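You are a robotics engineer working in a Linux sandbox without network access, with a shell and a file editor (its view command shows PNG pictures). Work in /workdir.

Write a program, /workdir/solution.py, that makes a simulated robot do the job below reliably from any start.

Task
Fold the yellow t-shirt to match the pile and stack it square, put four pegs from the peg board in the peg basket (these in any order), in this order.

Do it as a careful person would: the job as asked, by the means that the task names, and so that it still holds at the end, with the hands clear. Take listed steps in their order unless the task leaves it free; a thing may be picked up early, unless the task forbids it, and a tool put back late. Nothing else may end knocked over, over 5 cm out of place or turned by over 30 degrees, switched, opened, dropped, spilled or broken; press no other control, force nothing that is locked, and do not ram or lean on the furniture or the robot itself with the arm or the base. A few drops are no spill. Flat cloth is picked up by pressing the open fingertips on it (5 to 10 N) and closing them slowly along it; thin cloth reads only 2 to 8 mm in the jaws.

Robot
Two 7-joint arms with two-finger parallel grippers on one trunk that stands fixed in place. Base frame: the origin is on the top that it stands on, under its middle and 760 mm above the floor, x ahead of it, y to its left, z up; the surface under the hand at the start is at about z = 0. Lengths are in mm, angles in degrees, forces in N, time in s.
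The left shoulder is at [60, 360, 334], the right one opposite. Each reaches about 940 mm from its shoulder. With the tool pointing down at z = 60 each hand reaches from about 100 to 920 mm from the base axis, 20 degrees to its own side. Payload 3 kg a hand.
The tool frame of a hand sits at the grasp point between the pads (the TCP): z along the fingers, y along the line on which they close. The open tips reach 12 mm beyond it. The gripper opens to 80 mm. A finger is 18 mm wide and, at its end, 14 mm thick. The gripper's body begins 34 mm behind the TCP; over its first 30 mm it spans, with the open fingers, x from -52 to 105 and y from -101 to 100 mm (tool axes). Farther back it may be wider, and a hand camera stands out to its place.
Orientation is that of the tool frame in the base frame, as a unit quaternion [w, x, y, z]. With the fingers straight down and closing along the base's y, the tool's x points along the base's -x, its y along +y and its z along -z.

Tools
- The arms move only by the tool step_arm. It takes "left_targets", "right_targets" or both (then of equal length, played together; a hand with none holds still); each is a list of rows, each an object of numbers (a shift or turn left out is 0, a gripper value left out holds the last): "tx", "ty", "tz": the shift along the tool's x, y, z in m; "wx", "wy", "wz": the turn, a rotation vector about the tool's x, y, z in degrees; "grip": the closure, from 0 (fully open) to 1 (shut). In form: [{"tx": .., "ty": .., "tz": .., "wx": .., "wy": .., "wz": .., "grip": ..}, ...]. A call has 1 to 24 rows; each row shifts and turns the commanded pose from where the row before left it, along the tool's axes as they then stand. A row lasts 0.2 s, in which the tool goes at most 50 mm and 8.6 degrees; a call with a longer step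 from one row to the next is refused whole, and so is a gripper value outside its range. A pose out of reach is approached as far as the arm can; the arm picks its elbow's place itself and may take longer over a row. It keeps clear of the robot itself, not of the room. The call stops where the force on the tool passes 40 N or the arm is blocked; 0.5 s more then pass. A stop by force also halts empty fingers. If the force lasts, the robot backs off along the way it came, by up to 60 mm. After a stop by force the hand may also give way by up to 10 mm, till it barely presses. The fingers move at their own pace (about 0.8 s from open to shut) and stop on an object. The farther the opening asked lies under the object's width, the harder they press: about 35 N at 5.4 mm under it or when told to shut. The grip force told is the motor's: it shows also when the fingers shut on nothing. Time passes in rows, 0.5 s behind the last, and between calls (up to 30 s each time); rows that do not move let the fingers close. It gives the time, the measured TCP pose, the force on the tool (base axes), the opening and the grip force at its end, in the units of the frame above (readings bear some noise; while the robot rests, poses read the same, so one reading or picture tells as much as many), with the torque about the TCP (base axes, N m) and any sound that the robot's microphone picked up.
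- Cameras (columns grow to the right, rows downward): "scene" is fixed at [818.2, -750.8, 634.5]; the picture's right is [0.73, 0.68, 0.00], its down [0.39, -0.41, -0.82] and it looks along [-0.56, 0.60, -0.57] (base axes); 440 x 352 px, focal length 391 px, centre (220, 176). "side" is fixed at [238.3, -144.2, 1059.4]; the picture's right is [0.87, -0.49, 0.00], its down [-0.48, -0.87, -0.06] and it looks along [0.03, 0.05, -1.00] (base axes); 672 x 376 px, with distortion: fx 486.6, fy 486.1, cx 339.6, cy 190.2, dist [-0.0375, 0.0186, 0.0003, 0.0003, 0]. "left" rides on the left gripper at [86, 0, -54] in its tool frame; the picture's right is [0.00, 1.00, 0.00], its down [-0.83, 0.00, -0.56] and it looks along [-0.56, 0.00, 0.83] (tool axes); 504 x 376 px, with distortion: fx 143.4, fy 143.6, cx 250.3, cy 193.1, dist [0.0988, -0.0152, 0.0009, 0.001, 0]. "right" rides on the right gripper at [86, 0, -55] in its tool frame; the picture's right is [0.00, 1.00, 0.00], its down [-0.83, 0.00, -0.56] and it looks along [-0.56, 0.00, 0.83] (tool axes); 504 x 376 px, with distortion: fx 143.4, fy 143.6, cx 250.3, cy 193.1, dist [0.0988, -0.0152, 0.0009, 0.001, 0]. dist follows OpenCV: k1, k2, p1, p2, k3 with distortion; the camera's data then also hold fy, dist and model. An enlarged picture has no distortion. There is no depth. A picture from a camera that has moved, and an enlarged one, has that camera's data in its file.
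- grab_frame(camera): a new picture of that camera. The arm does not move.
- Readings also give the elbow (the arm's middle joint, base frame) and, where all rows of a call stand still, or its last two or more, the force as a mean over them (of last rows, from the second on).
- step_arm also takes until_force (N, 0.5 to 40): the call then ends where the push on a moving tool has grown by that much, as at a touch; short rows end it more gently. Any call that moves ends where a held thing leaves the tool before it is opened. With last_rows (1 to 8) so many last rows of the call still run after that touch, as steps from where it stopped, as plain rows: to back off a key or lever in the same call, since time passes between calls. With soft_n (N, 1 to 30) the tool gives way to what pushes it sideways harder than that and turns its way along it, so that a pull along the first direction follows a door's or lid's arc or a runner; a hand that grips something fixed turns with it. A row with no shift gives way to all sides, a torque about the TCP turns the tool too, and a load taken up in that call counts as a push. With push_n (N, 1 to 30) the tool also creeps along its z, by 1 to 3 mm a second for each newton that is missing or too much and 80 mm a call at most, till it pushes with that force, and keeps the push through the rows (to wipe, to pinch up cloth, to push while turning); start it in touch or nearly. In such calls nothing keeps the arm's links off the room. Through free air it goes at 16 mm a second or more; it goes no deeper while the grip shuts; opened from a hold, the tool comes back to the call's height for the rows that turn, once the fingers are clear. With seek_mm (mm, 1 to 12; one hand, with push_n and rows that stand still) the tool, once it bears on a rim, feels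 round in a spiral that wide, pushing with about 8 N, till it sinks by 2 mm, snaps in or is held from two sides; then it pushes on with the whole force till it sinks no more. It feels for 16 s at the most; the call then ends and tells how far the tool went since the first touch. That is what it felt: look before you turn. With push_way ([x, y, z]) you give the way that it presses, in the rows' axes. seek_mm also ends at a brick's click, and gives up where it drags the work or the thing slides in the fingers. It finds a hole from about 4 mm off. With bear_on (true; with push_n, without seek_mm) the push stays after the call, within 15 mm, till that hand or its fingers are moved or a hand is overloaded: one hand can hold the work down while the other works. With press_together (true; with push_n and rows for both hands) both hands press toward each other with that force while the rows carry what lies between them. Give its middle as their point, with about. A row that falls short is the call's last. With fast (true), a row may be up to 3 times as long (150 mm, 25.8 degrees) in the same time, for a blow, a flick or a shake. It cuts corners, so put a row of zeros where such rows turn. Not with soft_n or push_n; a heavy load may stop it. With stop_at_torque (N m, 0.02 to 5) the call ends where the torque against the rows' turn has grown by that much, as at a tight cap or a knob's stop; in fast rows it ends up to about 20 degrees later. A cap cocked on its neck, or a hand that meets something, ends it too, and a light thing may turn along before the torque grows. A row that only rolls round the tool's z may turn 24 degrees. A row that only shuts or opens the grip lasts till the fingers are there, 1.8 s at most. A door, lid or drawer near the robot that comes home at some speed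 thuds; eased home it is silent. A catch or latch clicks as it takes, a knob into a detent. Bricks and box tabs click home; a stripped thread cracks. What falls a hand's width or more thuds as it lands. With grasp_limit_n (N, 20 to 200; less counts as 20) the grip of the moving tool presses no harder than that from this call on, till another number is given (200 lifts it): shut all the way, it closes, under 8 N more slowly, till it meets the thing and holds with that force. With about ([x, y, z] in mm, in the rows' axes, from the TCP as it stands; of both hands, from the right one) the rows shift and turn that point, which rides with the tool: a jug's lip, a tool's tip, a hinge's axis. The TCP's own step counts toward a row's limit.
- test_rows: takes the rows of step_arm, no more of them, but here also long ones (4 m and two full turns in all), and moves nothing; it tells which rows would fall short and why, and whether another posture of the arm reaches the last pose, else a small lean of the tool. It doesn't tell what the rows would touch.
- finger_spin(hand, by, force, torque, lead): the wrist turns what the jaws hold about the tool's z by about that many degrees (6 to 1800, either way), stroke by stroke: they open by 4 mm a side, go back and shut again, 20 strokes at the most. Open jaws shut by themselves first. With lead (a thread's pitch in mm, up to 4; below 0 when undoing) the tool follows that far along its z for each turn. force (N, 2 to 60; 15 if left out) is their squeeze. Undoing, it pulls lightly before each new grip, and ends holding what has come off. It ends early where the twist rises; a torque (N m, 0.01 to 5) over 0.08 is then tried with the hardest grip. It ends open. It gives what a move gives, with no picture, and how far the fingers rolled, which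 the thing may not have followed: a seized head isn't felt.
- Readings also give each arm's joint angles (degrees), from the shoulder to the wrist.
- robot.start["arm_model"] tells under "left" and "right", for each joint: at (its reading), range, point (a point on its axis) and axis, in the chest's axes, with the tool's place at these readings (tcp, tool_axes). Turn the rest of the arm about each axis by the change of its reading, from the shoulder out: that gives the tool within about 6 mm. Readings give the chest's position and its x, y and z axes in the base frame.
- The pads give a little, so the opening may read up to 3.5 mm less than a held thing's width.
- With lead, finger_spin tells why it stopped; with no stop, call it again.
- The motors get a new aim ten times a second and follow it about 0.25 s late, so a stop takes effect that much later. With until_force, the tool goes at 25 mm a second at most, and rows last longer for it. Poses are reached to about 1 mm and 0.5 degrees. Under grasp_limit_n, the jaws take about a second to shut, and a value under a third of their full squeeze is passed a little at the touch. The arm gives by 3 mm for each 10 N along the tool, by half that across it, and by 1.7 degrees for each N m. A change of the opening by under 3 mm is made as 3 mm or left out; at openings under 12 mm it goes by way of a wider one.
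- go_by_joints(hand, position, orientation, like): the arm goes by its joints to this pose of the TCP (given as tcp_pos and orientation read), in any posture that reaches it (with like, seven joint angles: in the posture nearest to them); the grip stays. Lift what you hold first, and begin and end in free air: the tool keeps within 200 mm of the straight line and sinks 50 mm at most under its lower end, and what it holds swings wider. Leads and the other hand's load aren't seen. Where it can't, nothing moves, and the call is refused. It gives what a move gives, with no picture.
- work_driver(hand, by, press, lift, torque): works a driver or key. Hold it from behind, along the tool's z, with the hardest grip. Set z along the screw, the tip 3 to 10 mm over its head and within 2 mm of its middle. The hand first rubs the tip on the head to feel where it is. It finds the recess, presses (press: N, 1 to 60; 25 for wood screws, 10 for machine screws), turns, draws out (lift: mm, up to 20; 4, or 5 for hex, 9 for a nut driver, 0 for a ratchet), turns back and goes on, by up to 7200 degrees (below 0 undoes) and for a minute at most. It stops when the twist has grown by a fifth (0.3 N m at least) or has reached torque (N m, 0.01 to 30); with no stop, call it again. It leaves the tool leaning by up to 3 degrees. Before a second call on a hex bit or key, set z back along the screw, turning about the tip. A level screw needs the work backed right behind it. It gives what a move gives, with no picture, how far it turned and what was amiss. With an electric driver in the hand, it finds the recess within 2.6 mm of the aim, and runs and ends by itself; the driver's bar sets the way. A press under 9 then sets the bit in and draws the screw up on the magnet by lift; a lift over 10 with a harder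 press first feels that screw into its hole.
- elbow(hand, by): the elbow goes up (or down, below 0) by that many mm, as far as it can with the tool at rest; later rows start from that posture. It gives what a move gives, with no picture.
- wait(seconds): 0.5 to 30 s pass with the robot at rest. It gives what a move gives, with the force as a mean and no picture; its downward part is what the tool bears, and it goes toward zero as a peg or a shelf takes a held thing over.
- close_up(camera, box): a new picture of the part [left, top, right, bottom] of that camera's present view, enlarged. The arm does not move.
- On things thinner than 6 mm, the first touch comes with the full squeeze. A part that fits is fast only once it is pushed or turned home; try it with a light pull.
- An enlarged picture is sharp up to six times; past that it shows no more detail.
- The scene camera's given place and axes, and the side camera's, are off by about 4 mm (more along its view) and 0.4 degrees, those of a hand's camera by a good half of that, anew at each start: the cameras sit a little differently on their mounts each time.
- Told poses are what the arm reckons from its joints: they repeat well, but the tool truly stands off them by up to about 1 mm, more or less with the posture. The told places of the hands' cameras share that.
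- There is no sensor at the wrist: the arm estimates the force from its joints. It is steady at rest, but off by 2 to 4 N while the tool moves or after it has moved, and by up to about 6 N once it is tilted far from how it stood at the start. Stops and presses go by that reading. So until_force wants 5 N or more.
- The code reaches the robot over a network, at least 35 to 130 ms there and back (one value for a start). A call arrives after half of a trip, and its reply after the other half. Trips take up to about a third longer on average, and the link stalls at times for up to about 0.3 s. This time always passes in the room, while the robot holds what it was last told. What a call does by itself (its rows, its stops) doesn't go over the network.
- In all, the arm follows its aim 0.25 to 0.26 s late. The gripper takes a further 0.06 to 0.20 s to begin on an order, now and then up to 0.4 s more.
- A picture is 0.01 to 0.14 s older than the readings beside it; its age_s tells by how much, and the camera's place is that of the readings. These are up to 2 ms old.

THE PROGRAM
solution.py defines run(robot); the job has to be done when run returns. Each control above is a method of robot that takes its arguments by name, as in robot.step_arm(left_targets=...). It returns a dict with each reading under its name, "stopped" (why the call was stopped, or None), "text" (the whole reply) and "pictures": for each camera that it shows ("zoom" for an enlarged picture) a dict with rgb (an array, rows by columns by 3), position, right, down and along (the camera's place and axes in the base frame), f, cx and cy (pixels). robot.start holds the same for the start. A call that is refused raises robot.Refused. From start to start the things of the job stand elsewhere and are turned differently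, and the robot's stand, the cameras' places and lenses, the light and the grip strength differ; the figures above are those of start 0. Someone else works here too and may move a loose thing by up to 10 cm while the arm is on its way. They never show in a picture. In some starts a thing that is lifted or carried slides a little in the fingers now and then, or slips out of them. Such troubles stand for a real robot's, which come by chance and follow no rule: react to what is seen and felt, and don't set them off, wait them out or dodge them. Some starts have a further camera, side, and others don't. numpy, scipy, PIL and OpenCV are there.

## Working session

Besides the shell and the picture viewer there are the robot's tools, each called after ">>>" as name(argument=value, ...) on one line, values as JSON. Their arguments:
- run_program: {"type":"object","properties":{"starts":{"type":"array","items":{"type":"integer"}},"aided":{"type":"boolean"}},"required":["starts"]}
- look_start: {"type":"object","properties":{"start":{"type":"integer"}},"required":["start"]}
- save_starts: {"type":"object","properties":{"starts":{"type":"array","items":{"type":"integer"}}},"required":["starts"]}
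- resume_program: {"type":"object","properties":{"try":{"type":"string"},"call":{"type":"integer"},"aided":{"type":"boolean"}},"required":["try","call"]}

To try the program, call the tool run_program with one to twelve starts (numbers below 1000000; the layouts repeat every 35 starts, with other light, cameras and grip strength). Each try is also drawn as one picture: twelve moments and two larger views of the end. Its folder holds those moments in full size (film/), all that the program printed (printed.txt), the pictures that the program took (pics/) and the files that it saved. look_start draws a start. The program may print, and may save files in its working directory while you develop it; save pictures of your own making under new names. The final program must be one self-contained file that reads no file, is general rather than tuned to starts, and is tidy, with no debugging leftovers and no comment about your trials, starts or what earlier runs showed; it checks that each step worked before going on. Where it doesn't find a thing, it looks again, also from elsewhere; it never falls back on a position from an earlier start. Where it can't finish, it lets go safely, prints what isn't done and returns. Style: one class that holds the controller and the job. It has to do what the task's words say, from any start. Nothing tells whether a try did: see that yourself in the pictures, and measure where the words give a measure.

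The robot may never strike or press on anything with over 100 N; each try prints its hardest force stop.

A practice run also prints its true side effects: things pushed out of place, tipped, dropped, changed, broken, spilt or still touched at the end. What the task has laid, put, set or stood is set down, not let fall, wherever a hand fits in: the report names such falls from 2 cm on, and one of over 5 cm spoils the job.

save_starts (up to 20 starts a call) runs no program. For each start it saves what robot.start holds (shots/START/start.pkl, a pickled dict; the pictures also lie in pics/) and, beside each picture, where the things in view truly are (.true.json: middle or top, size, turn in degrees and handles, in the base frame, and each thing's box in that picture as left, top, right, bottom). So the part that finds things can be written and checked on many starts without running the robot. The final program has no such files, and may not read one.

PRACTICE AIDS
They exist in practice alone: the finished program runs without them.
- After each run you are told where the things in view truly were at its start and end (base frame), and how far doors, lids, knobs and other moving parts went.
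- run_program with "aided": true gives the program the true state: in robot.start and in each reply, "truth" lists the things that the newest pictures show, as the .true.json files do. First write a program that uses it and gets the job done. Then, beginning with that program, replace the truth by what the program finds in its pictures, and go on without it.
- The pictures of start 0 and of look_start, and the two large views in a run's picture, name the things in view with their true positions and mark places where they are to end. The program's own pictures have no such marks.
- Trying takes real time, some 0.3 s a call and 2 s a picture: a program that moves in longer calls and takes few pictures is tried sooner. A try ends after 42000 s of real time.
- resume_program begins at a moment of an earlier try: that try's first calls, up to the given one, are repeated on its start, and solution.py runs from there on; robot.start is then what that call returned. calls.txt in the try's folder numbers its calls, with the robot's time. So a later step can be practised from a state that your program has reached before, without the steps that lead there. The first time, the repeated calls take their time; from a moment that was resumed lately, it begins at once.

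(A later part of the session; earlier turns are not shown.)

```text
[48s|21.9] wait L [350.3, 279.7, 300.6] [-0.4, -0.5, 0.5] 80.0 R [520.0, -200.0, 99.8] [1.0, -0.1, 0.3] 0.0 None
[50s|23.9] grip steps L [350.3, 279.7, 300.6] [-0.5, -0.7, 0.2] 80.0 R [520.0, -200.1, 99.6] [0.9, -0.1, 0.4] 40.0 None

start 15: the program ran to its end; ended at 24 s after 25 calls; force stops 0; side effects: none; picture: runs/006_start15/film.png
truly, at the start (base frame, mm): yellow t-shirt middle [368.0, -22.0, 30.0], its own corners (two of the hem, then the upper outer ends) [[439.0, -15.0, 2.0], [384.0, -21.0, 1.0], [332.0, 79.0, 1.0], [428.0, -98.0, 1.0]], the middle of its top edge [281.0, 4.0, 4.0], 20% lying open; peg middle [381.0, -391.0, 18.0], turned 0.0 degrees; peg basket top [533.0, -360.0, 5.0], turned 89.0 degrees; peg middle [278.0, -372.0, 18.0], turned -99.0 degrees; peg middle [366.0, -325.0, 18.0], turned 87.0 degrees; peg middle [320.0, -324.0, 18.0], turned 92.0 degrees; peg basket middle [533.0, -360.0, 25.0], turned 89.0 degrees; peg board middle [343.0, -325.0, 5.0], turned 90.0 degrees
truly, at the end (base frame, mm): yellow t-shirt middle [368.0, -22.0, 30.0], its own corners (two of the hem, then the upper outer ends) [[439.0, -15.0, 2.0], [384.0, -21.0, 1.0], [332.0, 79.0, 1.0], [428.0, -98.0, 1.0]], the middle of its top edge [281.0, 4.0, 4.0], 20% lying open; peg middle [381.0, -391.0, 18.0], turned 0.0 degrees; peg basket top [533.0, -360.0, 5.0], turned 89.0 degrees; peg middle [278.0, -372.0, 18.0], turned -99.0 degrees; peg middle [366.0, -325.0, 18.0], turned 87.0 degrees; peg middle [320.0, -324.0, 18.0], turned 92.0 degrees; peg basket middle [533.0, -360.0, 25.0], turned 89.0 degrees; peg board middle [343.0, -325.0, 5.0], turned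 90.0 degrees; folded blue t-shirt middle [426.0, 332.0, 41.0], turned 73.0 degrees; folded white t-shirt middle [427.0, 338.0, 20.0], turned 71.0 degrees; linen board middle [426.0, 335.0, 5.0], turned 72.0 degrees
[6s|3.4] home L [349.4, 279.7, 450.0] [0.7, 0.3, 1.6] 80.0 R [349.4, -300.1, 450.2] [2.5, -3.1, -1.4] 80.0 None
[12s|5.3] L over L [349.8, -19.7, 558.6] [-0.6, 0.0, 1.2] 80.0 R [350.5, -420.1, 330.0] [1.9, -0.9, -1.3] 80.0 None
[17s|7.5] R over L [378.9, 289.9, 331.1] [0.3, -0.5, 1.1] 80.0 R [348.4, 20.1, 560.2] [1.1, -0.2, -0.1] 80.0 None
[23s|9.8] R low L [350.8, 279.6, 300.4] [-1.5, -0.2, 1.8] 80.0 R [519.5, -199.1, 59.6] [-0.5, -1.3, -2.6] 32.4 None
[24s|10.8] z 20 L [350.6, 279.8, 300.4] [-0.5, -0.5, 3.6] 80.0 R [519.6, -200.4, 19.5] [1.3, -0.9, 0.5] 32.4 None
[26s|11.8] z 15 L [350.6, 279.7, 300.3] [-0.7, -0.3, 3.5] 80.0 R [520.7, -199.5, 15.1] [-0.3, -0.2, -1.1] 32.4 None
[28s|12.8] z 13 L [350.6, 279.7, 300.3] [-0.6, -0.4, 3.3] 80.0 R [520.2, -200.6, 13.0] [1.2, -1.0, -1.1] 32.4 None
[30s|13.8] z 12 L [350.6, 279.8, 300.3] [-0.5, -0.3, 3.4] 80.0 R [519.7, -199.3, 12.4] [0.1, -1.1, -0.6] 32.4 None
[32s|14.7] z 11 L [350.5, 279.8, 300.4] [-0.5, -0.1, 3.2] 80.0 R [520.5, -199.5, 12.3] [-0.2, 1.8, 4.9] 32.5 None
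[34s|15.7] z 10 L [350.5, 279.8, 300.4] [-0.8, -0.3, 3.6] 80.0 R [520.5, -199.5, 12.3] [-2.4, 1.7, 10.1] 32.5 None
[36s|16.7] z 9 L [350.5, 279.8, 300.4] [-0.4, -0.4, 3.3] 80.0 R [520.6, -199.5, 12.3] [-1.0, 2.2, 16.5] 32.7 None
[38s|17.9] up L [350.6, 279.7, 300.3] [-0.7, -0.5, 3.4] 80.0 R [518.1, -202.3, 93.2] [0.1, 0.6, -0.6] 32.4 None
[39s|19.1] grip only 1.0 L [350.6, 279.8, 300.3] [-0.9, -0.4, 3.2] 80.0 R [518.2, -202.1, 92.9] [0.2, 0.7, -0.7] 0.0 None
[41s|20.5] grip only 0.5 L [350.6, 279.7, 300.3] [-0.8, -0.3, 3.3] 80.0 R [518.2, -202.1, 92.8] [0.2, 0.5, -0.6] 40.0 None
[43s|21.5] grip+move L [350.6, 279.7, 300.3] [-0.9, -0.7, 3.3] 80.0 R [518.3, -202.3, 94.1] [-0.3, 0.5, -1.0] 0.0 None
[44s|22.6] wait L [350.6, 279.7, 300.3] [-0.7, -0.3, 3.4] 80.0 R [518.3, -202.3, 94.0] [-0.2, 0.5, -1.0] 0.0 None
[47s|24.4] grip steps L [350.6, 279.7, 300.3] [-0.9, -0.5, 3.4] 80.0 R [518.3, -201.9, 92.6] [-0.4, -0.8, -0.6] 39.9 None

start 19: the program ran to its end; ended at 25 s after 25 calls; force stops 0; side effects: none; picture: runs/006_start19/film.png
truly, at the start (base frame, mm): yellow t-shirt middle [386.0, -47.0, 30.0], its own corners (two of the hem, then the upper outer ends) [[315.0, -55.0, 2.0], [370.0, -49.0, 1.0], [422.0, -149.0, 1.0], [326.0, 28.0, 1.0]], the middle of its top edge [473.0, -74.0, 4.0], 20% lying open; peg middle [356.0, -352.0, 18.0], turned 84.0 degrees; peg basket top [531.0, -368.0, 5.0], turned 89.0 degrees; peg middle [310.0, -349.0, 18.0], turned 89.0 degrees; peg middle [402.0, -355.0, 18.0], turned 91.0 degrees; peg middle [265.0, -347.0, 18.0], turned 82.0 degrees; peg board middle [333.0, -351.0, 5.0], turned 87.0 degrees; peg basket middle [531.0, -368.0, 25.0], turned 89.0 degrees
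truly, at the end (base frame, mm): yellow t-shirt middle [386.0, -47.0, 30.0], its own corners (two of the hem, then the upper outer ends) [[315.0, -55.0, 2.0], [370.0, -49.0, 1.0], [422.0, -149.0, 1.0], [326.0, 28.0, 1.0]], the middle of its top edge [473.0, -74.0, 4.0], 20% lying open; peg middle [356.0, -352.0, 18.0], turned 84.0 degrees; peg basket top [531.0, -368.0, 5.0], turned 89.0 degrees; peg middle [310.0, -349.0, 18.0], turned 89.0 degrees; peg middle [402.0, -355.0, 18.0], turned 91.0 degrees; peg middle [265.0, -347.0, 18.0], turned 82.0 degrees; peg basket middle [531.0, -368.0, 25.0], turned 89.0 degrees; peg board middle [333.0, -351.0, 5.0], turned 87.0 degrees; folded blue t-shirt middle [406.0, 273.0, 41.0], turned 79.0 degrees; folded white t-shirt middle [406.0, 283.0, 20.0], turned 78.0 degrees; linen board middle [407.0, 275.0, 5.0], turned 78.0 degrees; wooden tea box lid middle [250.0, 614.0, 71.0], turned to -0.0 degrees (shut 0.0, open 105.0)
truly, parts that move: wooden tea box lid turns from 0 (shut) to 105 (open) degrees: -0 at the start, -0 to -0 on the way, -0 at the end
[4s|3.4] home L [349.6, 280.2, 449.3] [1.7, 0.5, -0.1] 80.0 R [349.4, -299.7, 450.0] [0.7, -0.8, -1.3] 80.0 None
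[10s|5.1] L over L [350.6, -20.5, 559.8] [2.4, -0.8, -1.0] 80.0 R [350.3, -420.2, 329.9] [-1.3, -0.1, 1.0] 80.0 None
[14s|7.1] R over L [380.3, 289.6, 330.4] [1.0, -0.1, -1.7] 80.0 R [350.0, 20.3, 559.0] [0.1, -1.0, -0.3] 80.0 None
[19s|9.2] R low L [350.0, 279.8, 299.9] [0.9, 0.2, -0.1] 80.0 R [519.6, -200.8, 60.4] [0.0, 1.1, -1.1] 32.2 None
[20s|10.2] z 20 L [350.0, 279.8, 299.9] [1.3, 0.5, -1.7] 80.0 R [519.9, -199.6, 20.6] [0.6, -1.1, -2.0] 32.2 None
[22s|11.1] z 15 L [350.0, 279.9, 299.9] [1.4, 0.4, -1.6] 80.0 R [520.3, -199.2, 14.5] [-0.1, 0.1, 0.4] 32.2 None
[23s|12.0] z 13 L [350.0, 279.9, 299.9] [1.3, 0.6, -1.8] 80.0 R [520.3, -200.7, 13.1] [0.1, -0.1, -0.4] 32.2 None
[25s|13.0] z 12 L [350.0, 279.9, 299.9] [1.3, 0.4, -1.6] 80.0 R [520.3, -200.5, 12.8] [-0.1, -3.4, 2.2] 32.1 None
[26s|13.9] z 11 L [350.0, 279.9, 300.0] [1.4, 0.5, -1.6] 80.0 R [520.2, -200.4, 12.8] [-0.7, -4.4, 6.8] 31.9 None
[27s|14.9] z 10 L [350.0, 279.9, 300.0] [1.3, 0.4, -1.5] 80.0 R [520.2, -200.4, 12.8] [-2.4, -5.0, 11.9] 31.9 None
[29s|15.8] z 9 L [349.9, 279.9, 300.0] [1.1, 0.3, -1.5] 80.0 R [520.2, -200.4, 12.8] [-6.4, -8.8, 22.7] 31.9 None
[31s|17.0] up L [350.0, 279.8, 299.9] [1.2, 0.7, -0.2] 80.0 R [518.2, -198.6, 90.7] [0.3, -0.5, 1.5] 32.2 None
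[32s|18.1] grip only 1.0 L [350.0, 279.9, 299.9] [1.0, 0.9, -0.4] 80.0 R [518.6, -198.6, 90.7] [0.1, -0.3, 1.8] 0.0 None
[33s|19.3] grip only 0.5 L [350.0, 279.9, 299.9] [1.1, 0.8, -0.2] 80.0 R [518.7, -198.6, 90.7] [0.1, -0.1, 1.8] 40.0 None
[35s|20.8] grip+move L [350.0, 279.9, 299.9] [1.0, 0.9, -0.4] 80.0 R [518.4, -198.3, 91.7] [0.9, 0.1, 0.6] 0.0 None
[36s|21.9] wait L [350.0, 279.9, 299.9] [0.8, 1.1, -0.2] 80.0 R [518.4, -198.4, 91.6] [0.9, 0.1, 0.6] 0.0 None
[40s|24.6] grip steps L [350.0, 279.9, 299.9] [1.1, 0.8, -0.1] 80.0 R [518.7, -198.4, 90.4] [-0.2, -0.5, 0.1] 40.0 None

start 20: the program ran to its end; ended at 24 s after 25 calls; force stops 0; side effects: none; picture: runs/006_start20/film.png
truly, at the start (base frame, mm): yellow t-shirt middle [376.0, -44.0, 30.0], its own corners (two of the hem, then the upper outer ends) [[392.0, -7.0, 1.0], [395.0, -59.0, 1.0], [396.0, -157.0, 1.0], [317.0, -4.0, 1.0]], the middle of its top edge [390.0, -63.0, 46.0], 20% lying open; peg middle [332.0, -382.0, 18.0], turned 94.0 degrees; peg basket top [547.0, -356.0, 5.0], turned 88.0 degrees; peg middle [424.0, -378.0, 18.0], turned 96.0 degrees; peg middle [378.0, -380.0, 18.0], turned 89.0 degrees; peg middle [261.0, -397.0, 17.0], turned 3.0 degrees; peg basket middle [547.0, -356.0, 25.0], turned 88.0 degrees; peg board middle [355.0, -381.0, 5.0], turned 92.0 degrees; folded blue t-shirt middle [427.0, 318.0, 41.0], turned 81.0 degrees
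truly, at the end (base frame, mm): yellow t-shirt middle [376.0, -44.0, 30.0], its own corners (two of the hem, then the upper outer ends) [[392.0, -7.0, 1.0], [395.0, -59.0, 1.0], [396.0, -157.0, 1.0], [317.0, -4.0, 1.0]], the middle of its top edge [390.0, -63.0, 46.0], 20% lying open; peg middle [332.0, -382.0, 18.0], turned 94.0 degrees; peg basket top [547.0, -356.0, 5.0], turned 88.0 degrees; peg middle [424.0, -378.0, 18.0], turned 96.0 degrees; peg middle [378.0, -380.0, 18.0], turned 89.0 degrees; peg middle [261.0, -397.0, 17.0], turned 3.0 degrees; peg basket middle [547.0, -356.0, 25.0], turned 88.0 degrees; peg board middle [355.0, -381.0, 5.0], turned 92.0 degrees; folded blue t-shirt middle [427.0, 318.0, 41.0], turned 81.0 degrees; folded white t-shirt middle [426.0, 330.0, 20.0], turned 80.0 degrees; linen board middle [427.0, 321.0, 5.0], turned 81.0 degrees; wooden tea box lid middle [250.0, 614.0, 71.0], turned to -0.0 degrees (shut 0.0, open 105.0)
truly, parts that move: wooden tea box lid turns from 0 (shut) to 105 (open) degrees: -0 at the start, -0 to -0 on the way, -0 at the end
[4s|3.4] home L [350.3, 279.2, 450.0] [0.1, -0.8, 0.3] 80.1 R [350.3, -299.9, 450.0] [-0.8, -0.2, -1.6] 80.1 None
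[10s|5.3] L over L [349.4, -19.3, 560.8] [-1.7, 0.4, 1.0] 80.1 R [350.1, -420.6, 329.7] [1.2, -1.0, -2.0] 80.1 None
[15s|7.3] R over L [380.6, 289.6, 329.3] [-0.9, 0.3, 1.2] 80.1 R [348.7, 18.7, 561.8] [0.1, -0.7, -1.8] 80.1 None
[21s|9.5] R low L [350.9, 279.6, 300.2] [-1.4, 1.5, -0.9] 80.1 R [521.8, -199.9, 60.7] [-1.3, 0.7, -0.9] 32.2 None
[23s|10.5] z 20 L [350.7, 279.6, 300.2] [-0.9, 1.0, -0.8] 80.1 R [519.9, -200.1, 20.0] [0.5, 0.3, -1.4] 32.2 None
[24s|11.4] z 15 L [350.7, 279.5, 300.2] [-1.0, 1.1, -0.9] 80.1 R [519.7, -199.3, 14.9] [-1.1, -0.3, -0.4] 32.2 None
[26s|12.4] z 13 L [350.7, 279.5, 300.2] [-0.9, 1.1, -0.8] 80.1 R [520.1, -200.2, 13.3] [-0.6, -0.3, -0.5] 32.2 None
[27s|13.3] z 12 L [350.7, 279.5, 300.3] [-0.9, 1.0, -0.9] 80.1 R [520.3, -200.3, 12.4] [-1.1, -0.4, 0.8] 32.2 None
[29s|14.3] z 11 L [350.7, 279.6, 300.3] [-0.9, 1.0, -0.9] 80.1 R [520.3, -200.3, 12.4] [-2.5, -1.0, 4.7] 32.2 None
[31s|15.3] z 10 L [350.7, 279.6, 300.3] [-1.0, 1.0, -0.9] 80.1 R [520.3, -200.3, 12.4] [-1.8, -2.3, 9.1] 32.2 None
[34s|16.2] z 9 L [350.6, 279.6, 300.3] [-0.9, 1.0, -0.9] 80.1 R [520.3, -200.3, 12.4] [-7.2, -6.2, 20.4] 32.2 None
[35s|17.4] up L [350.7, 279.5, 300.3] [-0.9, 0.7, -0.5] 80.1 R [518.4, -199.4, 92.2] [-0.2, 0.7, -1.0] 32.2 None
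[37s|18.6] grip only 1.0 L [350.7, 279.6, 300.3] [-0.8, 0.7, -0.5] 80.1 R [518.6, -199.4, 92.1] [-0.4, 1.0, -0.7] 0.0 None
[38s|19.7] grip only 0.5 L [350.7, 279.6, 300.2] [-0.8, 0.7, -0.6] 80.1 R [518.6, -199.4, 92.1] [-0.4, 1.0, -0.7] 40.0 None
[40s|21.1] grip+move L [350.7, 279.5, 300.3] [-0.9, 0.6, -0.6] 80.1 R [518.7, -199.0, 93.3] [0.7, -0.4, -1.4] 0.0 None
[41s|22.1] wait L [350.7, 279.5, 300.2] [-0.8, 0.7, -0.6] 80.1 R [518.7, -199.0, 93.2] [0.8, -0.4, -1.4] 0.0 None
[44s|23.9] grip steps L [350.7, 279.5, 300.3] [-0.8, 0.7, -0.6] 80.1 R [518.7, -199.3, 91.9] [-0.5, -0.4, -2.2] 40.0 None

start 23: the program ran to its end; ended at 25 s after 25 calls; force stops 0; side effects: none; picture: runs/006_start23/film.png
truly, at the start (base frame, mm): yellow t-shirt middle [378.0, -76.0, 30.0], its own corners (two of the hem, then the upper outer ends) [[362.0, -113.0, 1.0], [359.0, -61.0, 1.0], [358.0, 37.0, 1.0], [437.0, -116.0, 1.0]], the middle of its top edge [364.0, -57.0, 46.0], 20% lying open; peg middle [316.0, -394.0, 18.0], turned 78.0 degrees; peg basket top [544.0, -414.0, 5.0], turned 94.0 degrees; peg middle [283.0, -373.0, 18.0], turned -105.0 degrees; peg middle [414.0, -371.0, 18.0], turned 65.0 degrees; peg middle [360.0, -405.0, 18.0], turned 73.0 degrees; peg board middle [338.0, -400.0, 5.0], turned 76.0 degrees; peg basket middle [544.0, -414.0, 25.0], turned 94.0 degrees
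truly, at the end (base frame, mm): yellow t-shirt middle [378.0, -76.0, 30.0], its own corners (two of the hem, then the upper outer ends) [[362.0, -113.0, 1.0], [359.0, -61.0, 1.0], [358.0, 37.0, 1.0], [437.0, -116.0, 1.0]], the middle of its top edge [364.0, -57.0, 46.0], 20% lying open; peg middle [316.0, -394.0, 18.0], turned 78.0 degrees; peg basket top [544.0, -414.0, 5.0], turned 94.0 degrees; peg middle [283.0, -373.0, 18.0], turned -105.0 degrees; peg middle [414.0, -371.0, 18.0], turned 65.0 degrees; peg middle [360.0, -405.0, 18.0], turned 73.0 degrees; peg basket middle [544.0, -414.0, 25.0], turned 94.0 degrees; folded blue t-shirt middle [381.0, 342.0, 41.0], turned 92.0 degrees; peg board middle [338.0, -400.0, 5.0], turned 76.0 degrees; folded white t-shirt middle [377.0, 346.0, 20.0], turned 91.0 degrees; linen board middle [381.0, 345.0, 5.0], turned 92.0 degrees; wooden tea box lid middle [250.0, 614.0, 71.0], turned to -0.0 degrees (shut 0.0, open 105.0)
truly, parts that move: wooden tea box lid turns from 0 (shut) to 105 (open) degrees: -0 at the start, -0 to -0 on the way, -0 at the end
[5s|3.4] home L [349.9, 280.2, 449.5] [1.4, -1.9, -1.5] 80.0 R [350.3, -300.0, 450.1] [-0.2, -0.1, -1.3] 80.0 None
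[10s|5.3] L over L [350.4, -20.6, 558.9] [1.9, -0.7, -0.2] 80.0 R [348.1, -420.2, 329.8] [-0.3, 1.9, -2.4] 80.0 None
[16s|7.6] R over L [380.1, 290.4, 331.0] [-1.0, -0.9, -1.5] 80.0 R [349.8, 20.5, 559.4] [-0.4, 0.1, -1.1] 80.0 None
[20s|9.9] R low L [350.5, 279.9, 300.3] [1.7, 0.7, 0.3] 80.0 R [517.2, -199.6, 58.1] [-1.1, 2.2, 0.3] 32.1 None
[22s|10.9] z 20 L [350.2, 279.8, 300.1] [2.0, 0.9, 0.5] 80.0 R [521.0, -199.8, 20.9] [-2.8, 1.8, -0.5] 32.1 None
[23s|11.9] z 15 L [350.3, 279.8, 300.0] [2.1, 0.8, 0.4] 80.0 R [519.9, -199.7, 14.7] [-1.2, 0.2, 0.4] 32.1 None
[25s|12.9] z 13 L [350.3, 279.8, 300.0] [2.1, 0.8, 0.5] 80.0 R [520.1, -199.9, 13.4] [-2.4, 0.0, -0.1] 32.1 None
[26s|13.9] z 12 L [350.3, 279.8, 300.1] [2.1, 0.9, 0.5] 80.0 R [519.9, -199.9, 12.5] [-3.1, -0.3, 2.4] 32.0 None
[27s|14.9] z 11 L [350.2, 279.8, 300.1] [2.0, 0.9, 0.4] 80.0 R [519.9, -199.9, 12.4] [-3.9, -1.0, 5.2] 31.9 None
[29s|15.9] z 10 L [350.2, 279.9, 300.1] [2.0, 0.9, 0.4] 80.0 R [520.0, -199.9, 12.3] [-7.0, -2.0, 13.2] 31.5 None
[30s|16.9] z 9 L [350.2, 279.9, 300.1] [2.2, 0.8, 0.4] 80.0 R [520.0, -199.9, 12.3] [-7.9, -1.1, 20.6] 31.5 None
[32s|18.1] up L [350.3, 279.8, 300.0] [1.4, 0.7, 0.5] 80.0 R [520.5, -200.7, 92.0] [-1.3, 1.0, -1.1] 32.1 None
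[33s|19.1] grip only 1.0 L [350.3, 279.9, 300.1] [1.5, 0.8, 0.5] 80.0 R [520.6, -200.6, 91.9] [-1.4, 1.1, -1.1] 0.0 None
[35s|20.3] grip only 0.5 L [350.3, 279.9, 300.0] [1.6, 0.7, 0.5] 80.0 R [520.6, -200.6, 91.9] [-1.4, 1.1, -1.0] 40.0 None
[37s|21.7] grip+move L [350.3, 279.8, 300.0] [1.6, 0.8, 0.5] 80.0 R [520.5, -200.5, 92.7] [-0.7, 2.0, -0.8] 0.0 None
[38s|23.0] wait L [350.3, 279.8, 300.0] [1.6, 0.7, 0.5] 80.0 R [520.5, -200.5, 92.7] [-0.7, 1.9, -0.7] 0.0 None
[41s|25.0] grip steps L [350.3, 279.8, 300.0] [1.6, 0.9, 0.7] 80.0 R [520.5, -200.5, 91.6] [-0.9, 2.0, -0.3] 40.0 None

start 28: the program ran to its end; ended at 25 s after 25 calls; force stops 0; side effects: none; picture: runs/006_start28/film.png
truly, at the start (base frame, mm): yellow t-shirt middle [386.0, -47.0, 30.0], its own corners (two of the hem, then the upper outer ends) [[315.0, -55.0, 2.0], [370.0, -49.0, 1.0], [422.0, -149.0, 1.0], [326.0, 28.0, 1.0]], the middle of its top edge [473.0, -74.0, 4.0], 20% lying open; peg middle [405.0, -428.0, 18.0], turned 78.0 degrees; peg basket top [538.0, -405.0, 5.0], turned 94.0 degrees; peg middle [316.0, -403.0, 18.0], turned 76.0 degrees; peg middle [272.0, -390.0, 18.0], turned 69.0 degrees; peg middle [361.0, -416.0, 18.0], turned 71.0 degrees; peg basket middle [538.0, -405.0, 25.0], turned 94.0 degrees; peg board middle [338.0, -409.0, 5.0], turned 74.0 degrees
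truly, at the end (base frame, mm): yellow t-shirt middle [386.0, -47.0, 30.0], its own corners (two of the hem, then the upper outer ends) [[315.0, -55.0, 2.0], [370.0, -49.0, 1.0], [422.0, -149.0, 1.0], [326.0, 28.0, 1.0]], the middle of its top edge [473.0, -74.0, 4.0], 20% lying open; peg middle [405.0, -428.0, 18.0], turned 78.0 degrees; peg basket top [538.0, -405.0, 5.0], turned 94.0 degrees; peg middle [316.0, -403.0, 18.0], turned 76.0 degrees; peg middle [272.0, -390.0, 18.0], turned 69.0 degrees; peg middle [361.0, -416.0, 18.0], turned 71.0 degrees; peg basket middle [538.0, -405.0, 25.0], turned 94.0 degrees; folded blue t-shirt middle [392.0, 283.0, 41.0], turned 77.0 degrees; folded white t-shirt middle [393.0, 292.0, 20.0], turned 76.0 degrees; peg board middle [338.0, -409.0, 5.0], turned 74.0 degrees; linen board middle [392.0, 286.0, 5.0], turned 76.0 degrees; wooden tea box lid middle [250.0, 614.0, 71.0], turned to -0.0 degrees (shut 0.0, open 105.0)
truly, parts that move: wooden tea box lid turns from 0 (shut) to 105 (open) degrees: -0 at the start, -0 to -0 on the way, -0 at the end
[6s|3.5] home L [350.2, 280.9, 450.4] [0.9, -1.3, -0.4] 80.0 R [349.7, -299.7, 449.9] [-3.4, 0.8, -1.4] 80.0 None
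[13s|5.7] L over L [351.1, -20.3, 560.3] [-1.6, 0.3, -0.7] 80.0 R [350.3, -420.1, 329.6] [-1.9, -0.2, -0.1] 80.0 None
[18s|7.9] R over L [379.5, 290.6, 330.8] [0.5, -1.3, 0.3] 80.0 R [348.4, 20.2, 559.9] [-1.3, 1.4, -0.7] 80.0 None
[23s|10.1] R low L [350.4, 279.9, 299.5] [0.9, -1.1, -0.1] 80.0 R [518.2, -199.8, 59.3] [-2.0, 0.0, 1.0] 31.6 None
[24s|11.1] z 20 L [350.3, 279.9, 299.5] [1.3, -1.6, -0.4] 80.0 R [519.6, -199.8, 19.9] [-2.4, 0.2, 0.5] 31.6 None
[26s|12.1] z 15 L [350.2, 279.9, 299.5] [1.2, -1.7, -0.5] 80.0 R [520.7, -199.6, 15.2] [-1.8, 0.7, 1.8] 31.6 None
[28s|13.1] z 13 L [350.3, 279.9, 299.5] [1.3, -1.9, -0.2] 80.0 R [519.6, -200.6, 13.2] [-1.9, 0.2, 0.9] 31.6 None
[29s|14.1] z 12 L [350.2, 279.9, 299.5] [1.3, -1.9, -0.4] 80.0 R [519.8, -199.8, 12.3] [-2.8, -0.5, 3.9] 31.5 None
[31s|15.1] z 11 L [350.2, 279.9, 299.6] [1.2, -1.7, -0.3] 80.0 R [519.9, -199.8, 12.3] [-3.6, -1.0, 6.3] 31.3 None
[32s|16.1] z 10 L [350.2, 279.9, 299.6] [1.2, -1.7, -0.3] 80.0 R [519.9, -199.8, 12.2] [-5.8, -1.7, 11.7] 31.3 None
[34s|17.1] z 9 L [350.2, 279.9, 299.6] [1.2, -1.9, -0.4] 80.0 R [520.0, -199.8, 12.2] [-11.5, -2.9, 20.6] 31.0 None
[36s|18.3] up L [350.3, 279.9, 299.5] [0.3, -2.4, -0.1] 80.0 R [520.8, -201.0, 92.9] [-1.9, 1.4, 0.0] 31.6 None
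[38s|19.9] grip only 1.0 L [350.3, 279.9, 299.5] [0.3, -2.2, -0.1] 80.0 R [521.1, -201.0, 92.8] [-1.8, 2.5, -0.4] 0.0 None
[40s|21.1] grip only 0.5 L [350.3, 279.9, 299.5] [0.6, -2.4, -0.1] 80.0 R [521.1, -201.0, 92.8] [-1.8, 2.4, -0.3] 40.0 None
[42s|22.1] grip+move L [350.2, 279.9, 299.5] [0.6, -2.4, -0.1] 80.0 R [521.0, -201.1, 93.7] [-2.8, 2.3, -1.4] 0.0 None
[44s|23.2] wait L [350.3, 279.9, 299.5] [0.6, -2.3, -0.1] 80.0 R [521.1, -201.0, 93.7] [-2.7, 2.4, -1.4] 0.0 None
[48s|25.2] grip steps L [350.3, 279.9, 299.5] [0.6, -2.3, 0.0] 80.0 R [520.9, -200.6, 92.4] [-2.6, 3.3, -1.1] 40.0 None

start 30: the program ran to its end; ended at 24 s after 25 calls; force stops 0; side effects: none; picture: runs/006_start30/film.png
truly, at the start (base frame, mm): yellow t-shirt middle [368.0, -72.0, 30.0], its own corners (two of the hem, then the upper outer ends) [[439.0, -65.0, 2.0], [384.0, -71.0, 1.0], [332.0, 29.0, 1.0], [428.0, -148.0, 1.0]], the middle of its top edge [281.0, -46.0, 4.0], 20% lying open; peg middle [316.0, -354.0, 18.0], turned 106.0 degrees; peg basket top [537.0, -424.0, 5.0], turned 93.0 degrees; peg middle [361.0, -342.0, 18.0], turned 101.0 degrees; peg middle [406.0, -331.0, 18.0], turned 108.0 degrees; peg middle [272.0, -365.0, 18.0], turned 99.0 degrees; peg basket middle [537.0, -424.0, 25.0], turned 93.0 degrees; peg board middle [339.0, -348.0, 5.0], turned 104.0 degrees; folded blue t-shirt middle [428.0, 273.0, 41.0], turned 120.0 degrees; folded white t-shirt middle [425.0, 280.0, 20.0], turned 119.0 degrees; linen board middle [427.0, 275.0, 5.0], turned 119.0 degrees
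truly, at the end (base frame, mm): yellow t-shirt middle [368.0, -72.0, 30.0], its own corners (two of the hem, then the upper outer ends) [[439.0, -65.0, 2.0], [384.0, -71.0, 1.0], [332.0, 29.0, 1.0], [428.0, -148.0, 1.0]], the middle of its top edge [281.0, -46.0, 4.0], 20% lying open; peg middle [316.0, -354.0, 18.0], turned 106.0 degrees; peg basket top [537.0, -424.0, 5.0], turned 93.0 degrees; peg middle [361.0, -342.0, 18.0], turned 101.0 degrees; peg middle [406.0, -331.0, 18.0], turned 108.0 degrees; peg middle [272.0, -365.0, 18.0], turned 99.0 degrees; peg basket middle [537.0, -424.0, 25.0], turned 93.0 degrees; peg board middle [339.0, -348.0, 5.0], turned 104.0 degrees; folded blue t-shirt middle [428.0, 273.0, 41.0], turned 120.0 degrees; folded white t-shirt middle [425.0, 280.0, 20.0], turned 119.0 degrees; linen board middle [427.0, 275.0, 5.0], turned 119.0 degrees; wooden tea box lid middle [250.0, 614.0, 71.0], turned to -0.0 degrees (shut 0.0, open 105.0)
truly, parts that move: wooden tea box lid turns from 0 (shut) to 105 (open) degrees: -0 at the start, -0 to -0 on the way, -0 at the end
[5s|3.4] home L [349.7, 280.5, 450.6] [0.0, 0.8, -2.2] 80.0 R [349.9, -300.1, 449.8] [-0.4, -0.3, -0.4] 80.0 None
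[11s|5.5] L over L [350.1, -20.4, 560.0] [0.1, 2.1, -1.0] 80.0 R [349.8, -419.8, 329.6] [0.4, 0.9, -0.8] 80.0 None
[16s|7.6] R over L [381.3, 290.2, 330.4] [-1.3, 1.4, 0.1] 80.0 R [350.6, 19.9, 560.7] [0.0, -0.8, 0.1] 80.0 None
[21s|9.8] R low L [350.5, 279.4, 300.7] [0.1, 1.2, 0.3] 80.0 R [519.9, -200.4, 59.4] [-1.3, -0.2, -2.3] 31.9 None
[23s|10.7] z 20 L [350.3, 279.6, 300.7] [-0.2, 1.3, 0.1] 80.0 R [520.3, -199.4, 19.7] [-0.1, 0.2, -0.6] 31.9 None
[26s|11.7] z 15 L [350.3, 279.6, 300.7] [-0.1, 1.4, 0.1] 80.0 R [520.5, -200.6, 15.2] [-0.4, 0.0, -0.9] 31.9 None
[28s|12.7] z 13 L [350.3, 279.6, 300.7] [-0.3, 1.6, 0.0] 80.0 R [519.4, -200.3, 13.3] [-0.8, -0.2, -1.5] 31.9 None
[31s|13.6] z 12 L [350.3, 279.6, 300.7] [-0.1, 1.4, -0.1] 80.0 R [520.5, -199.3, 12.4] [-1.1, -0.2, -1.7] 31.9 None
[33s|14.6] z 11 L [350.3, 279.6, 300.7] [-0.2, 1.5, -0.1] 80.0 R [520.4, -199.3, 12.4] [0.0, 1.4, 2.3] 31.6 None
[35s|15.5] z 10 L [350.3, 279.6, 300.7] [-0.3, 1.5, 0.1] 80.0 R [520.4, -199.3, 12.4] [-0.8, 3.3, 6.9] 31.7 None
[36s|16.5] z 9 L [350.3, 279.6, 300.7] [-0.1, 1.4, -0.1] 80.0 R [520.6, -199.3, 12.4] [-3.2, 2.1, 14.7] 32.0 None
[40s|17.8] up L [350.3, 279.5, 300.7] [-0.2, 1.4, 0.2] 80.0 R [518.3, -202.2, 92.1] [0.0, 0.3, -0.6] 31.9 None
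[43s|18.9] grip only 1.0 L [350.4, 279.6, 300.7] [-0.2, 1.3, 0.1] 80.0 R [518.2, -202.2, 91.9] [0.1, -0.1, -1.1] 0.0 None
[45s|20.1] grip only 0.5 L [350.3, 279.6, 300.7] [-0.3, 1.3, 0.0] 80.0 R [518.2, -202.3, 91.9] [0.2, 0.0, -0.9] 40.0 None
[47s|21.1] grip+move L [350.3, 279.6, 300.7] [-0.3, 1.1, 0.2] 80.0 R [518.1, -202.1, 92.6] [0.3, 0.4, -1.0] 0.0 None
[50s|22.1] wait L [350.3, 279.6, 300.7] [-0.2, 1.2, 0.0] 80.0 R [518.2, -202.1, 92.6] [0.1, 0.5, -1.0] 0.0 None
[55s|23.9] grip steps L [350.3, 279.6, 300.7] [-0.2, 1.2, 0.0] 80.0 R [518.1, -202.2, 92.5] [0.2, 0.3, -1.1] 40.3 None
```

```bash
cd /workdir; python3 - <<'E'
import cv2,numpy as np
rows=[]
for s in (0,1,9,19,20,28):
    ims=[cv2.imread(f'runs/006_start{s}/{n}.png') for n in ('over_left','over_right','pile_left','pegs_right')]
    ims=[cv2.resize(i,(400,298),interpolation=cv2.INTER_AREA) for i in ims]
    rows.append(np.hstack(ims))
cv2.imwrite('tmp/a.png',np.vstack(rows))
E
```

```text
(no output)
```

View /workdir/tmp/a.png

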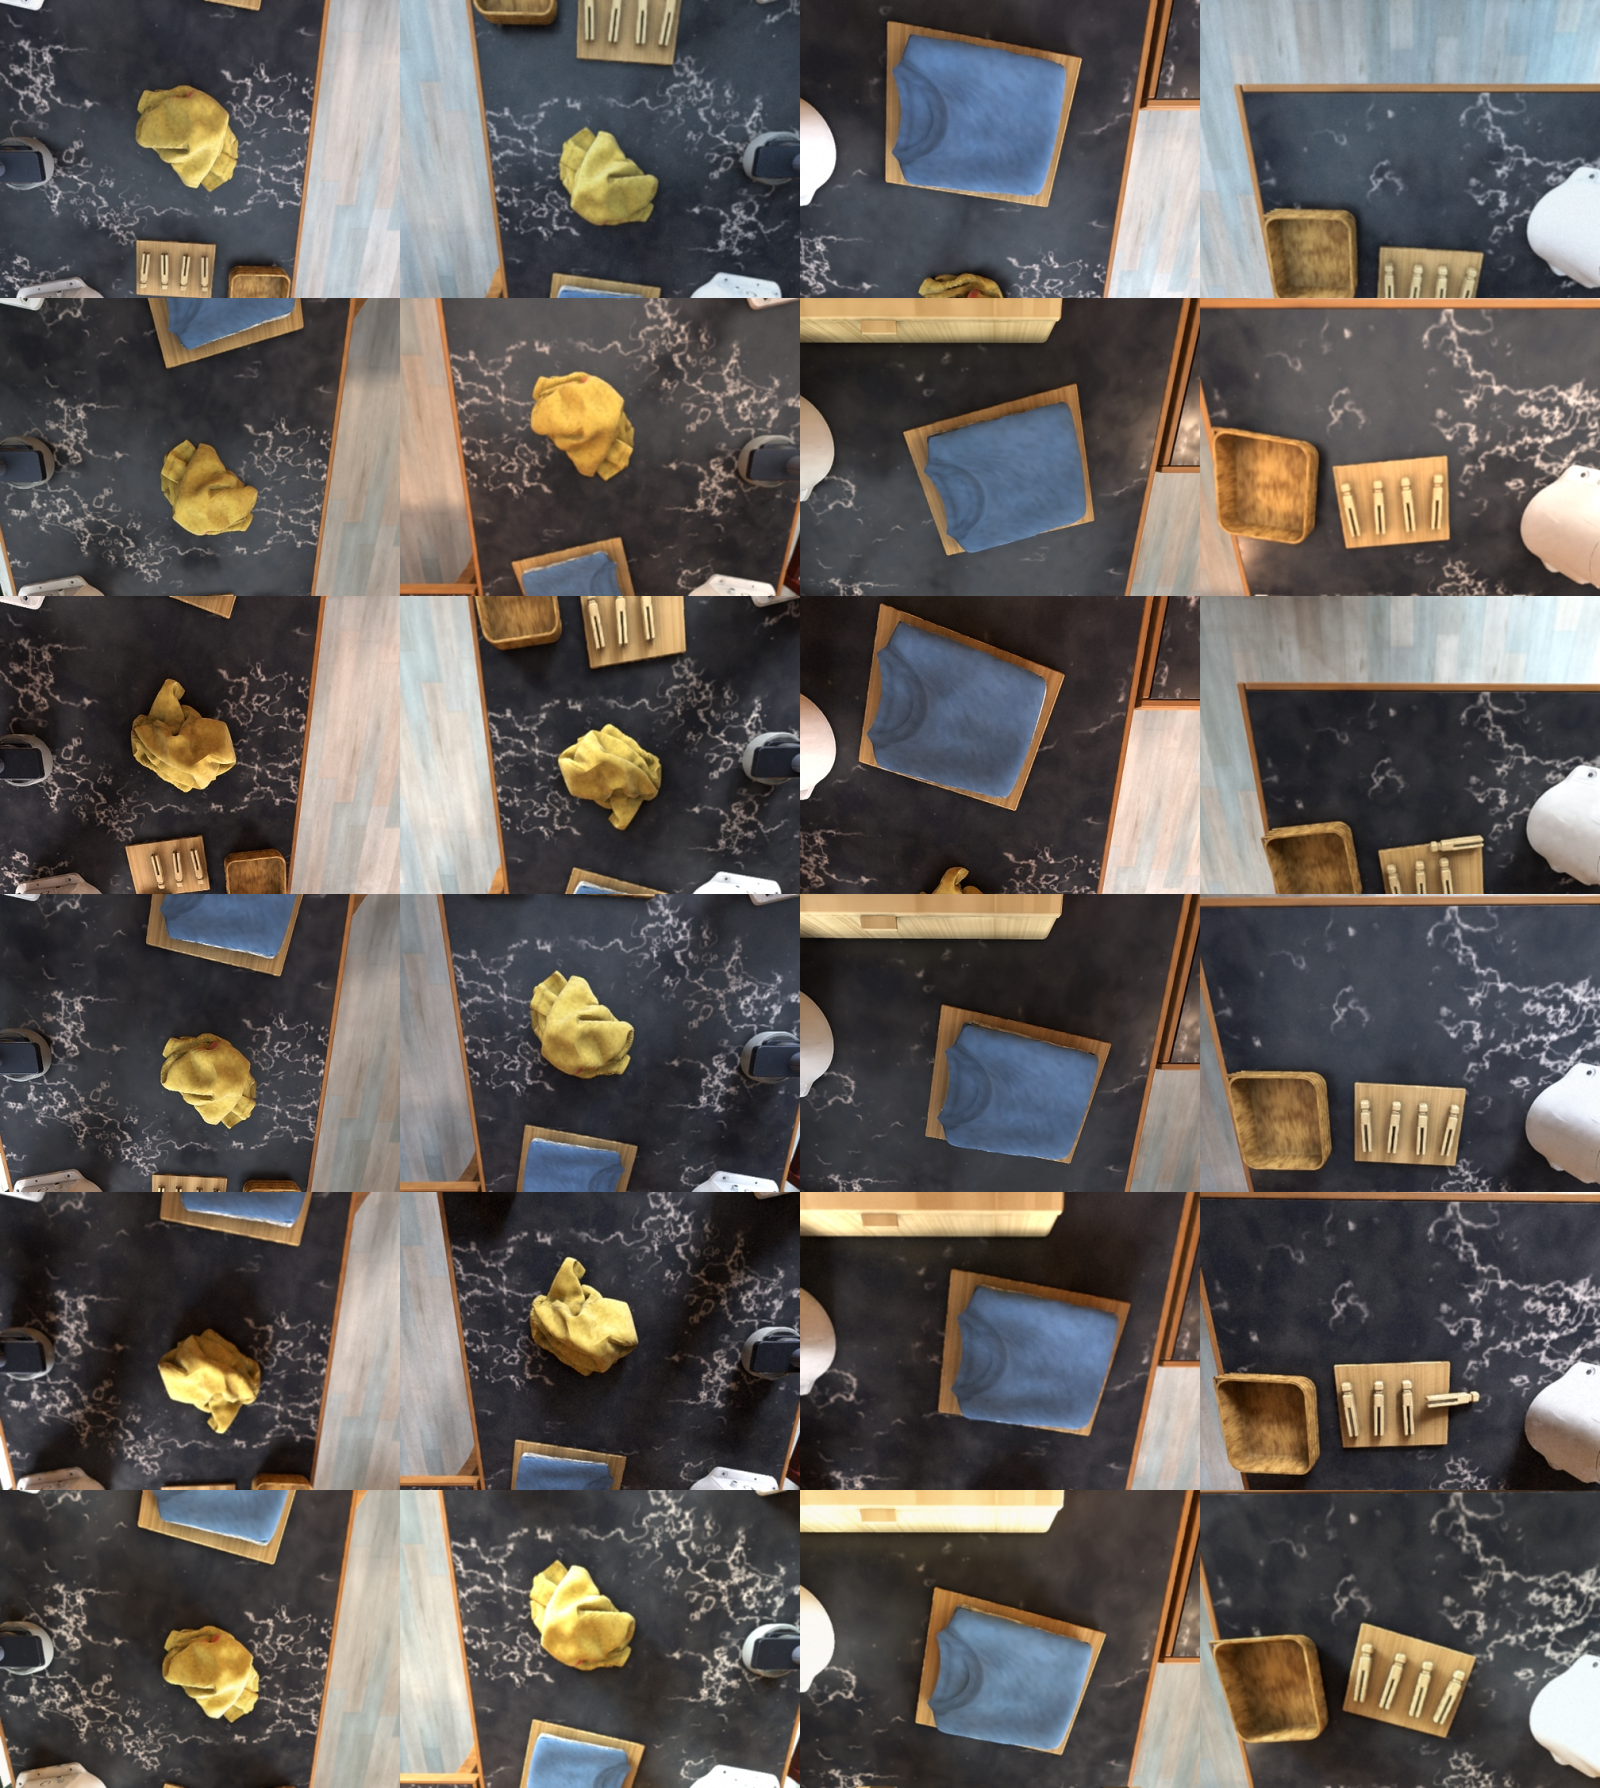

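```bash
cd /workdir; cat > dev/view.py <<'E'
import numpy as np, cv2, pickle, glob
def project(p, P):
    d = np.asarray(P, float) - p['position']
    z = d @ p['along']; z = np.where(z > 1, z, np.nan)
    x = d @ p['right'] / z; y = d @ p['down'] / z
    if 'dist' in p:
        k1,k2,p1,p2,k3 = p['dist']; r = x*x+y*y; k = 1+r*(k1+r*(k2+r*k3))
        x, y = np.where(r<4.5, x*k+2*p1*x*y+p2*(r+2*x*x), np.nan), y*k+p1*(r+2*y*y)+2*p2*x*y
    return np.stack([p['cx']+p['f']*x, p['cy']+p.get('fy',p['f'])*y], -1)
def plan(p, z=0, box=(-50,-600,750,600), s=2):
    X, Y = np.meshgrid(np.arange(box[0], box[2], s), np.arange(box[1], box[3], s))
    uv = np.nan_to_num(project(p, np.dstack([X, Y, np.full(X.shape, z)])), nan=-9).astype(np.float32)-0.5
    return cv2.remap(p['rgb'], uv[...,0], uv[...,1], cv2.INTER_LINEAR)
def load(f): return pickle.load(open(f,'rb'))
E
python3 - <<'E'
import sys; sys.path.insert(0,'dev')
from view import *
for d in sorted(glob.glob('runs/006_*')):
  for n in ('over_left','over_right'):
    p,tr,r=load(f'{d}/{n}.pkl'); im=plan(p,5).astype(float)
    T={t['name']:t for f in ('over_left','over_right','pile_left','pegs_right') for t in load(f'{d}/{f}.pkl')[1] if 'centre' in t}
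    def patch(x,y,k): 
        i,j=int((y+600)/2),int((x+50)/2); a=im[i-k:i+k,j-k:j+k].reshape(-1,3); return a[a.sum(1)>0]
    c=T['yellow t-shirt']['centre']; sh=patch(c[0],c[1],20); tb=np.median(patch(170,c[1],25),0)
    def st(a):
        if len(a)<20: return ' '*30
        a=a/(tb/tb.mean()); h=(a[:,1]-a[:,2])/(a[:,0]-a[:,2]+1e-3); s=1-a[:,2]/a[:,:2].max(1)
        return 'h %.2f %.2f %.2f s %.2f %.2f %.2f'%(*np.percentile(h,[10,50,90]),*np.percentile(s,[10,50,90]))
    b=T['peg board']['centre']; k=T['peg basket']['centre']
    row=im[int((c[1]+600)/2)]; ed=[2*j-50 for j in range(270,399) if row[j,0]>row[j,2]*1.5+10]
    print(d[9:],n[5],tb.astype(int),np.median(sh,0).astype(int),st(sh),'| B',st(patch(b[0],b[1]+58,4)),'| K',st(patch(k[0],k[1]+60,6)), ed[:1],ed[-1:])
E
```

```text
start0 l [65 70 78] [180 151  75] h 0.64 0.68 0.71 s 0.55 0.64 0.67 | B h 0.52 0.53 0.54 s 0.50 0.51 0.51 | K h 0.43 0.45 0.50 s 0.64 0.75 0.80 [576] [584]
start0 r [46 52 60] [186 171  92] h 0.66 0.70 0.73 s 0.53 0.62 0.65 | B h 0.53 0.54 0.56 s 0.48 0.49 0.50 | K h 0.45 0.50 0.56 s 0.57 0.65 0.76 [572] [578]
start1 l [72 74 78] [190 153  71] h 0.57 0.67 0.72 s 0.60 0.65 0.74 | B                                | K                                [622] [630]
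start1 r [78 74 73] [238 182  82] h 0.60 0.69 0.77 s 0.59 0.63 0.69 | B                                | K                                [624] [636]
start10 l [57 57 58] [236 205 100] h 0.69 0.77 0.82 s 0.51 0.59 0.65 | B h 0.57 0.58 0.59 s 0.48 0.51 0.53 | K h 0.46 0.55 0.58 s 0.55 0.60 0.80 [622] [632]
start10 r [49 48 49] [224 193  93] h 0.76 0.80 0.83 s 0.51 0.58 0.62 | B h 0.57 0.59 0.60 s 0.49 0.52 0.56 | K h 0.55 0.58 0.61 s 0.57 0.62 0.66 [490] [638]
start15 l [81 82 85] [231 185  88] h 0.57 0.67 0.75 s 0.58 0.64 0.73 | B h 0.54 0.55 0.55 s 0.47 0.48 0.50 | K h 0.45 0.46 0.54 s 0.59 0.75 0.85 [626] [634]
start15 r [68 66 69] [235 189  89] h 0.64 0.72 0.78 s 0.59 0.62 0.67 | B h 0.58 0.59 0.60 s 0.46 0.46 0.48 | K                                [618] [628]
start19 l [56 57 61] [183 150  72] h 0.62 0.69 0.75 s 0.57 0.64 0.72 | B h 0.55 0.56 0.57 s 0.46 0.48 0.51 | K h 0.44 0.45 0.54 s 0.61 0.83 0.92 [620] [630]
start19 r [50 52 58] [197 169  88] h 0.64 0.73 0.79 s 0.50 0.61 0.70 | B                                | K                                [622] [632]
start2 l [27 24 24] [147 115  51] h 0.69 0.81 0.90 s 0.54 0.61 0.73 | B                                | K h 0.50 0.52 0.55 s 0.69 0.83 0.88 [622] [632]
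start2 r [29 27 26] [176 147  67] h 0.68 0.81 0.90 s 0.47 0.58 0.71 | B                                | K                                [618] [628]
start20 l [32 27 26] [251 215 108] h 0.64 1.03 1.63 s 0.38 0.48 0.77 | B h 0.77 0.80 0.86 s 0.30 0.32 0.36 | K h 0.52 0.55 0.71 s 0.48 0.84 0.89 [622] [632]
start20 r [27 23 24] [240 211 113] h 0.83 1.07 1.26 s 0.41 0.49 0.62 | B                                | K                                [622] [630]
start23 l [38 35 36] [135  94  38] h 0.61 0.66 0.80 s 0.60 0.70 0.77 | B                                | K                                [624] [632]
start23 r [37 35 36] [140 103  44] h 0.61 0.67 0.84 s 0.54 0.68 0.74 | B                                | K                                [624] [632]
start28 l [54 50 49] [190 144  58] h 0.69 0.74 0.94 s 0.42 0.66 0.70 | B                                | K                                [622] [632]
start28 r [62 61 62] [213 170  75] h 0.66 0.73 1.04 s 0.37 0.64 0.71 | B                                | K                                [624] [632]
start30 l [60 61 67] [177 139  68] h 0.56 0.66 0.74 s 0.58 0.65 0.74 | B h 0.56 0.56 0.57 s 0.46 0.47 0.48 | K                                [626] [632]
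start30 r [59 63 71] [215 184  97] h 0.57 0.68 0.74 s 0.58 0.63 0.70 | B                                | K                                [624] [632]
start4 l [45 42 41] [240 199  90] h 0.68 0.81 1.09 s 0.43 0.59 0.69 | B h 0.63 0.64 0.65 s 0.50 0.52 0.53 | K h 0.49 0.51 0.60 s 0.54 0.80 0.85 [568] [576]
start4 r [38 36 38] [225 191  90] h 0.75 0.82 0.94 s 0.46 0.60 0.66 | B h 0.60 0.63 0.64 s 0.51 0.54 0.56 | K                                [574] [582]
start9 l [38 33 35] [141  94  37] h 0.62 0.68 0.81 s 0.61 0.71 0.77 | B h 0.68 0.70 0.71 s 0.45 0.46 0.47 | K h 0.50 0.52 0.68 s 0.50 0.81 0.86 [568] [578]
start9 r [39 38 42] [172 136  62] h 0.63 0.72 0.83 s 0.57 0.67 0.72 | B h 0.65 0.66 0.67 s 0.48 0.49 0.50 | K h 0.52 0.59 0.64 s 0.55 0.63 0.78 [570] [578]
```

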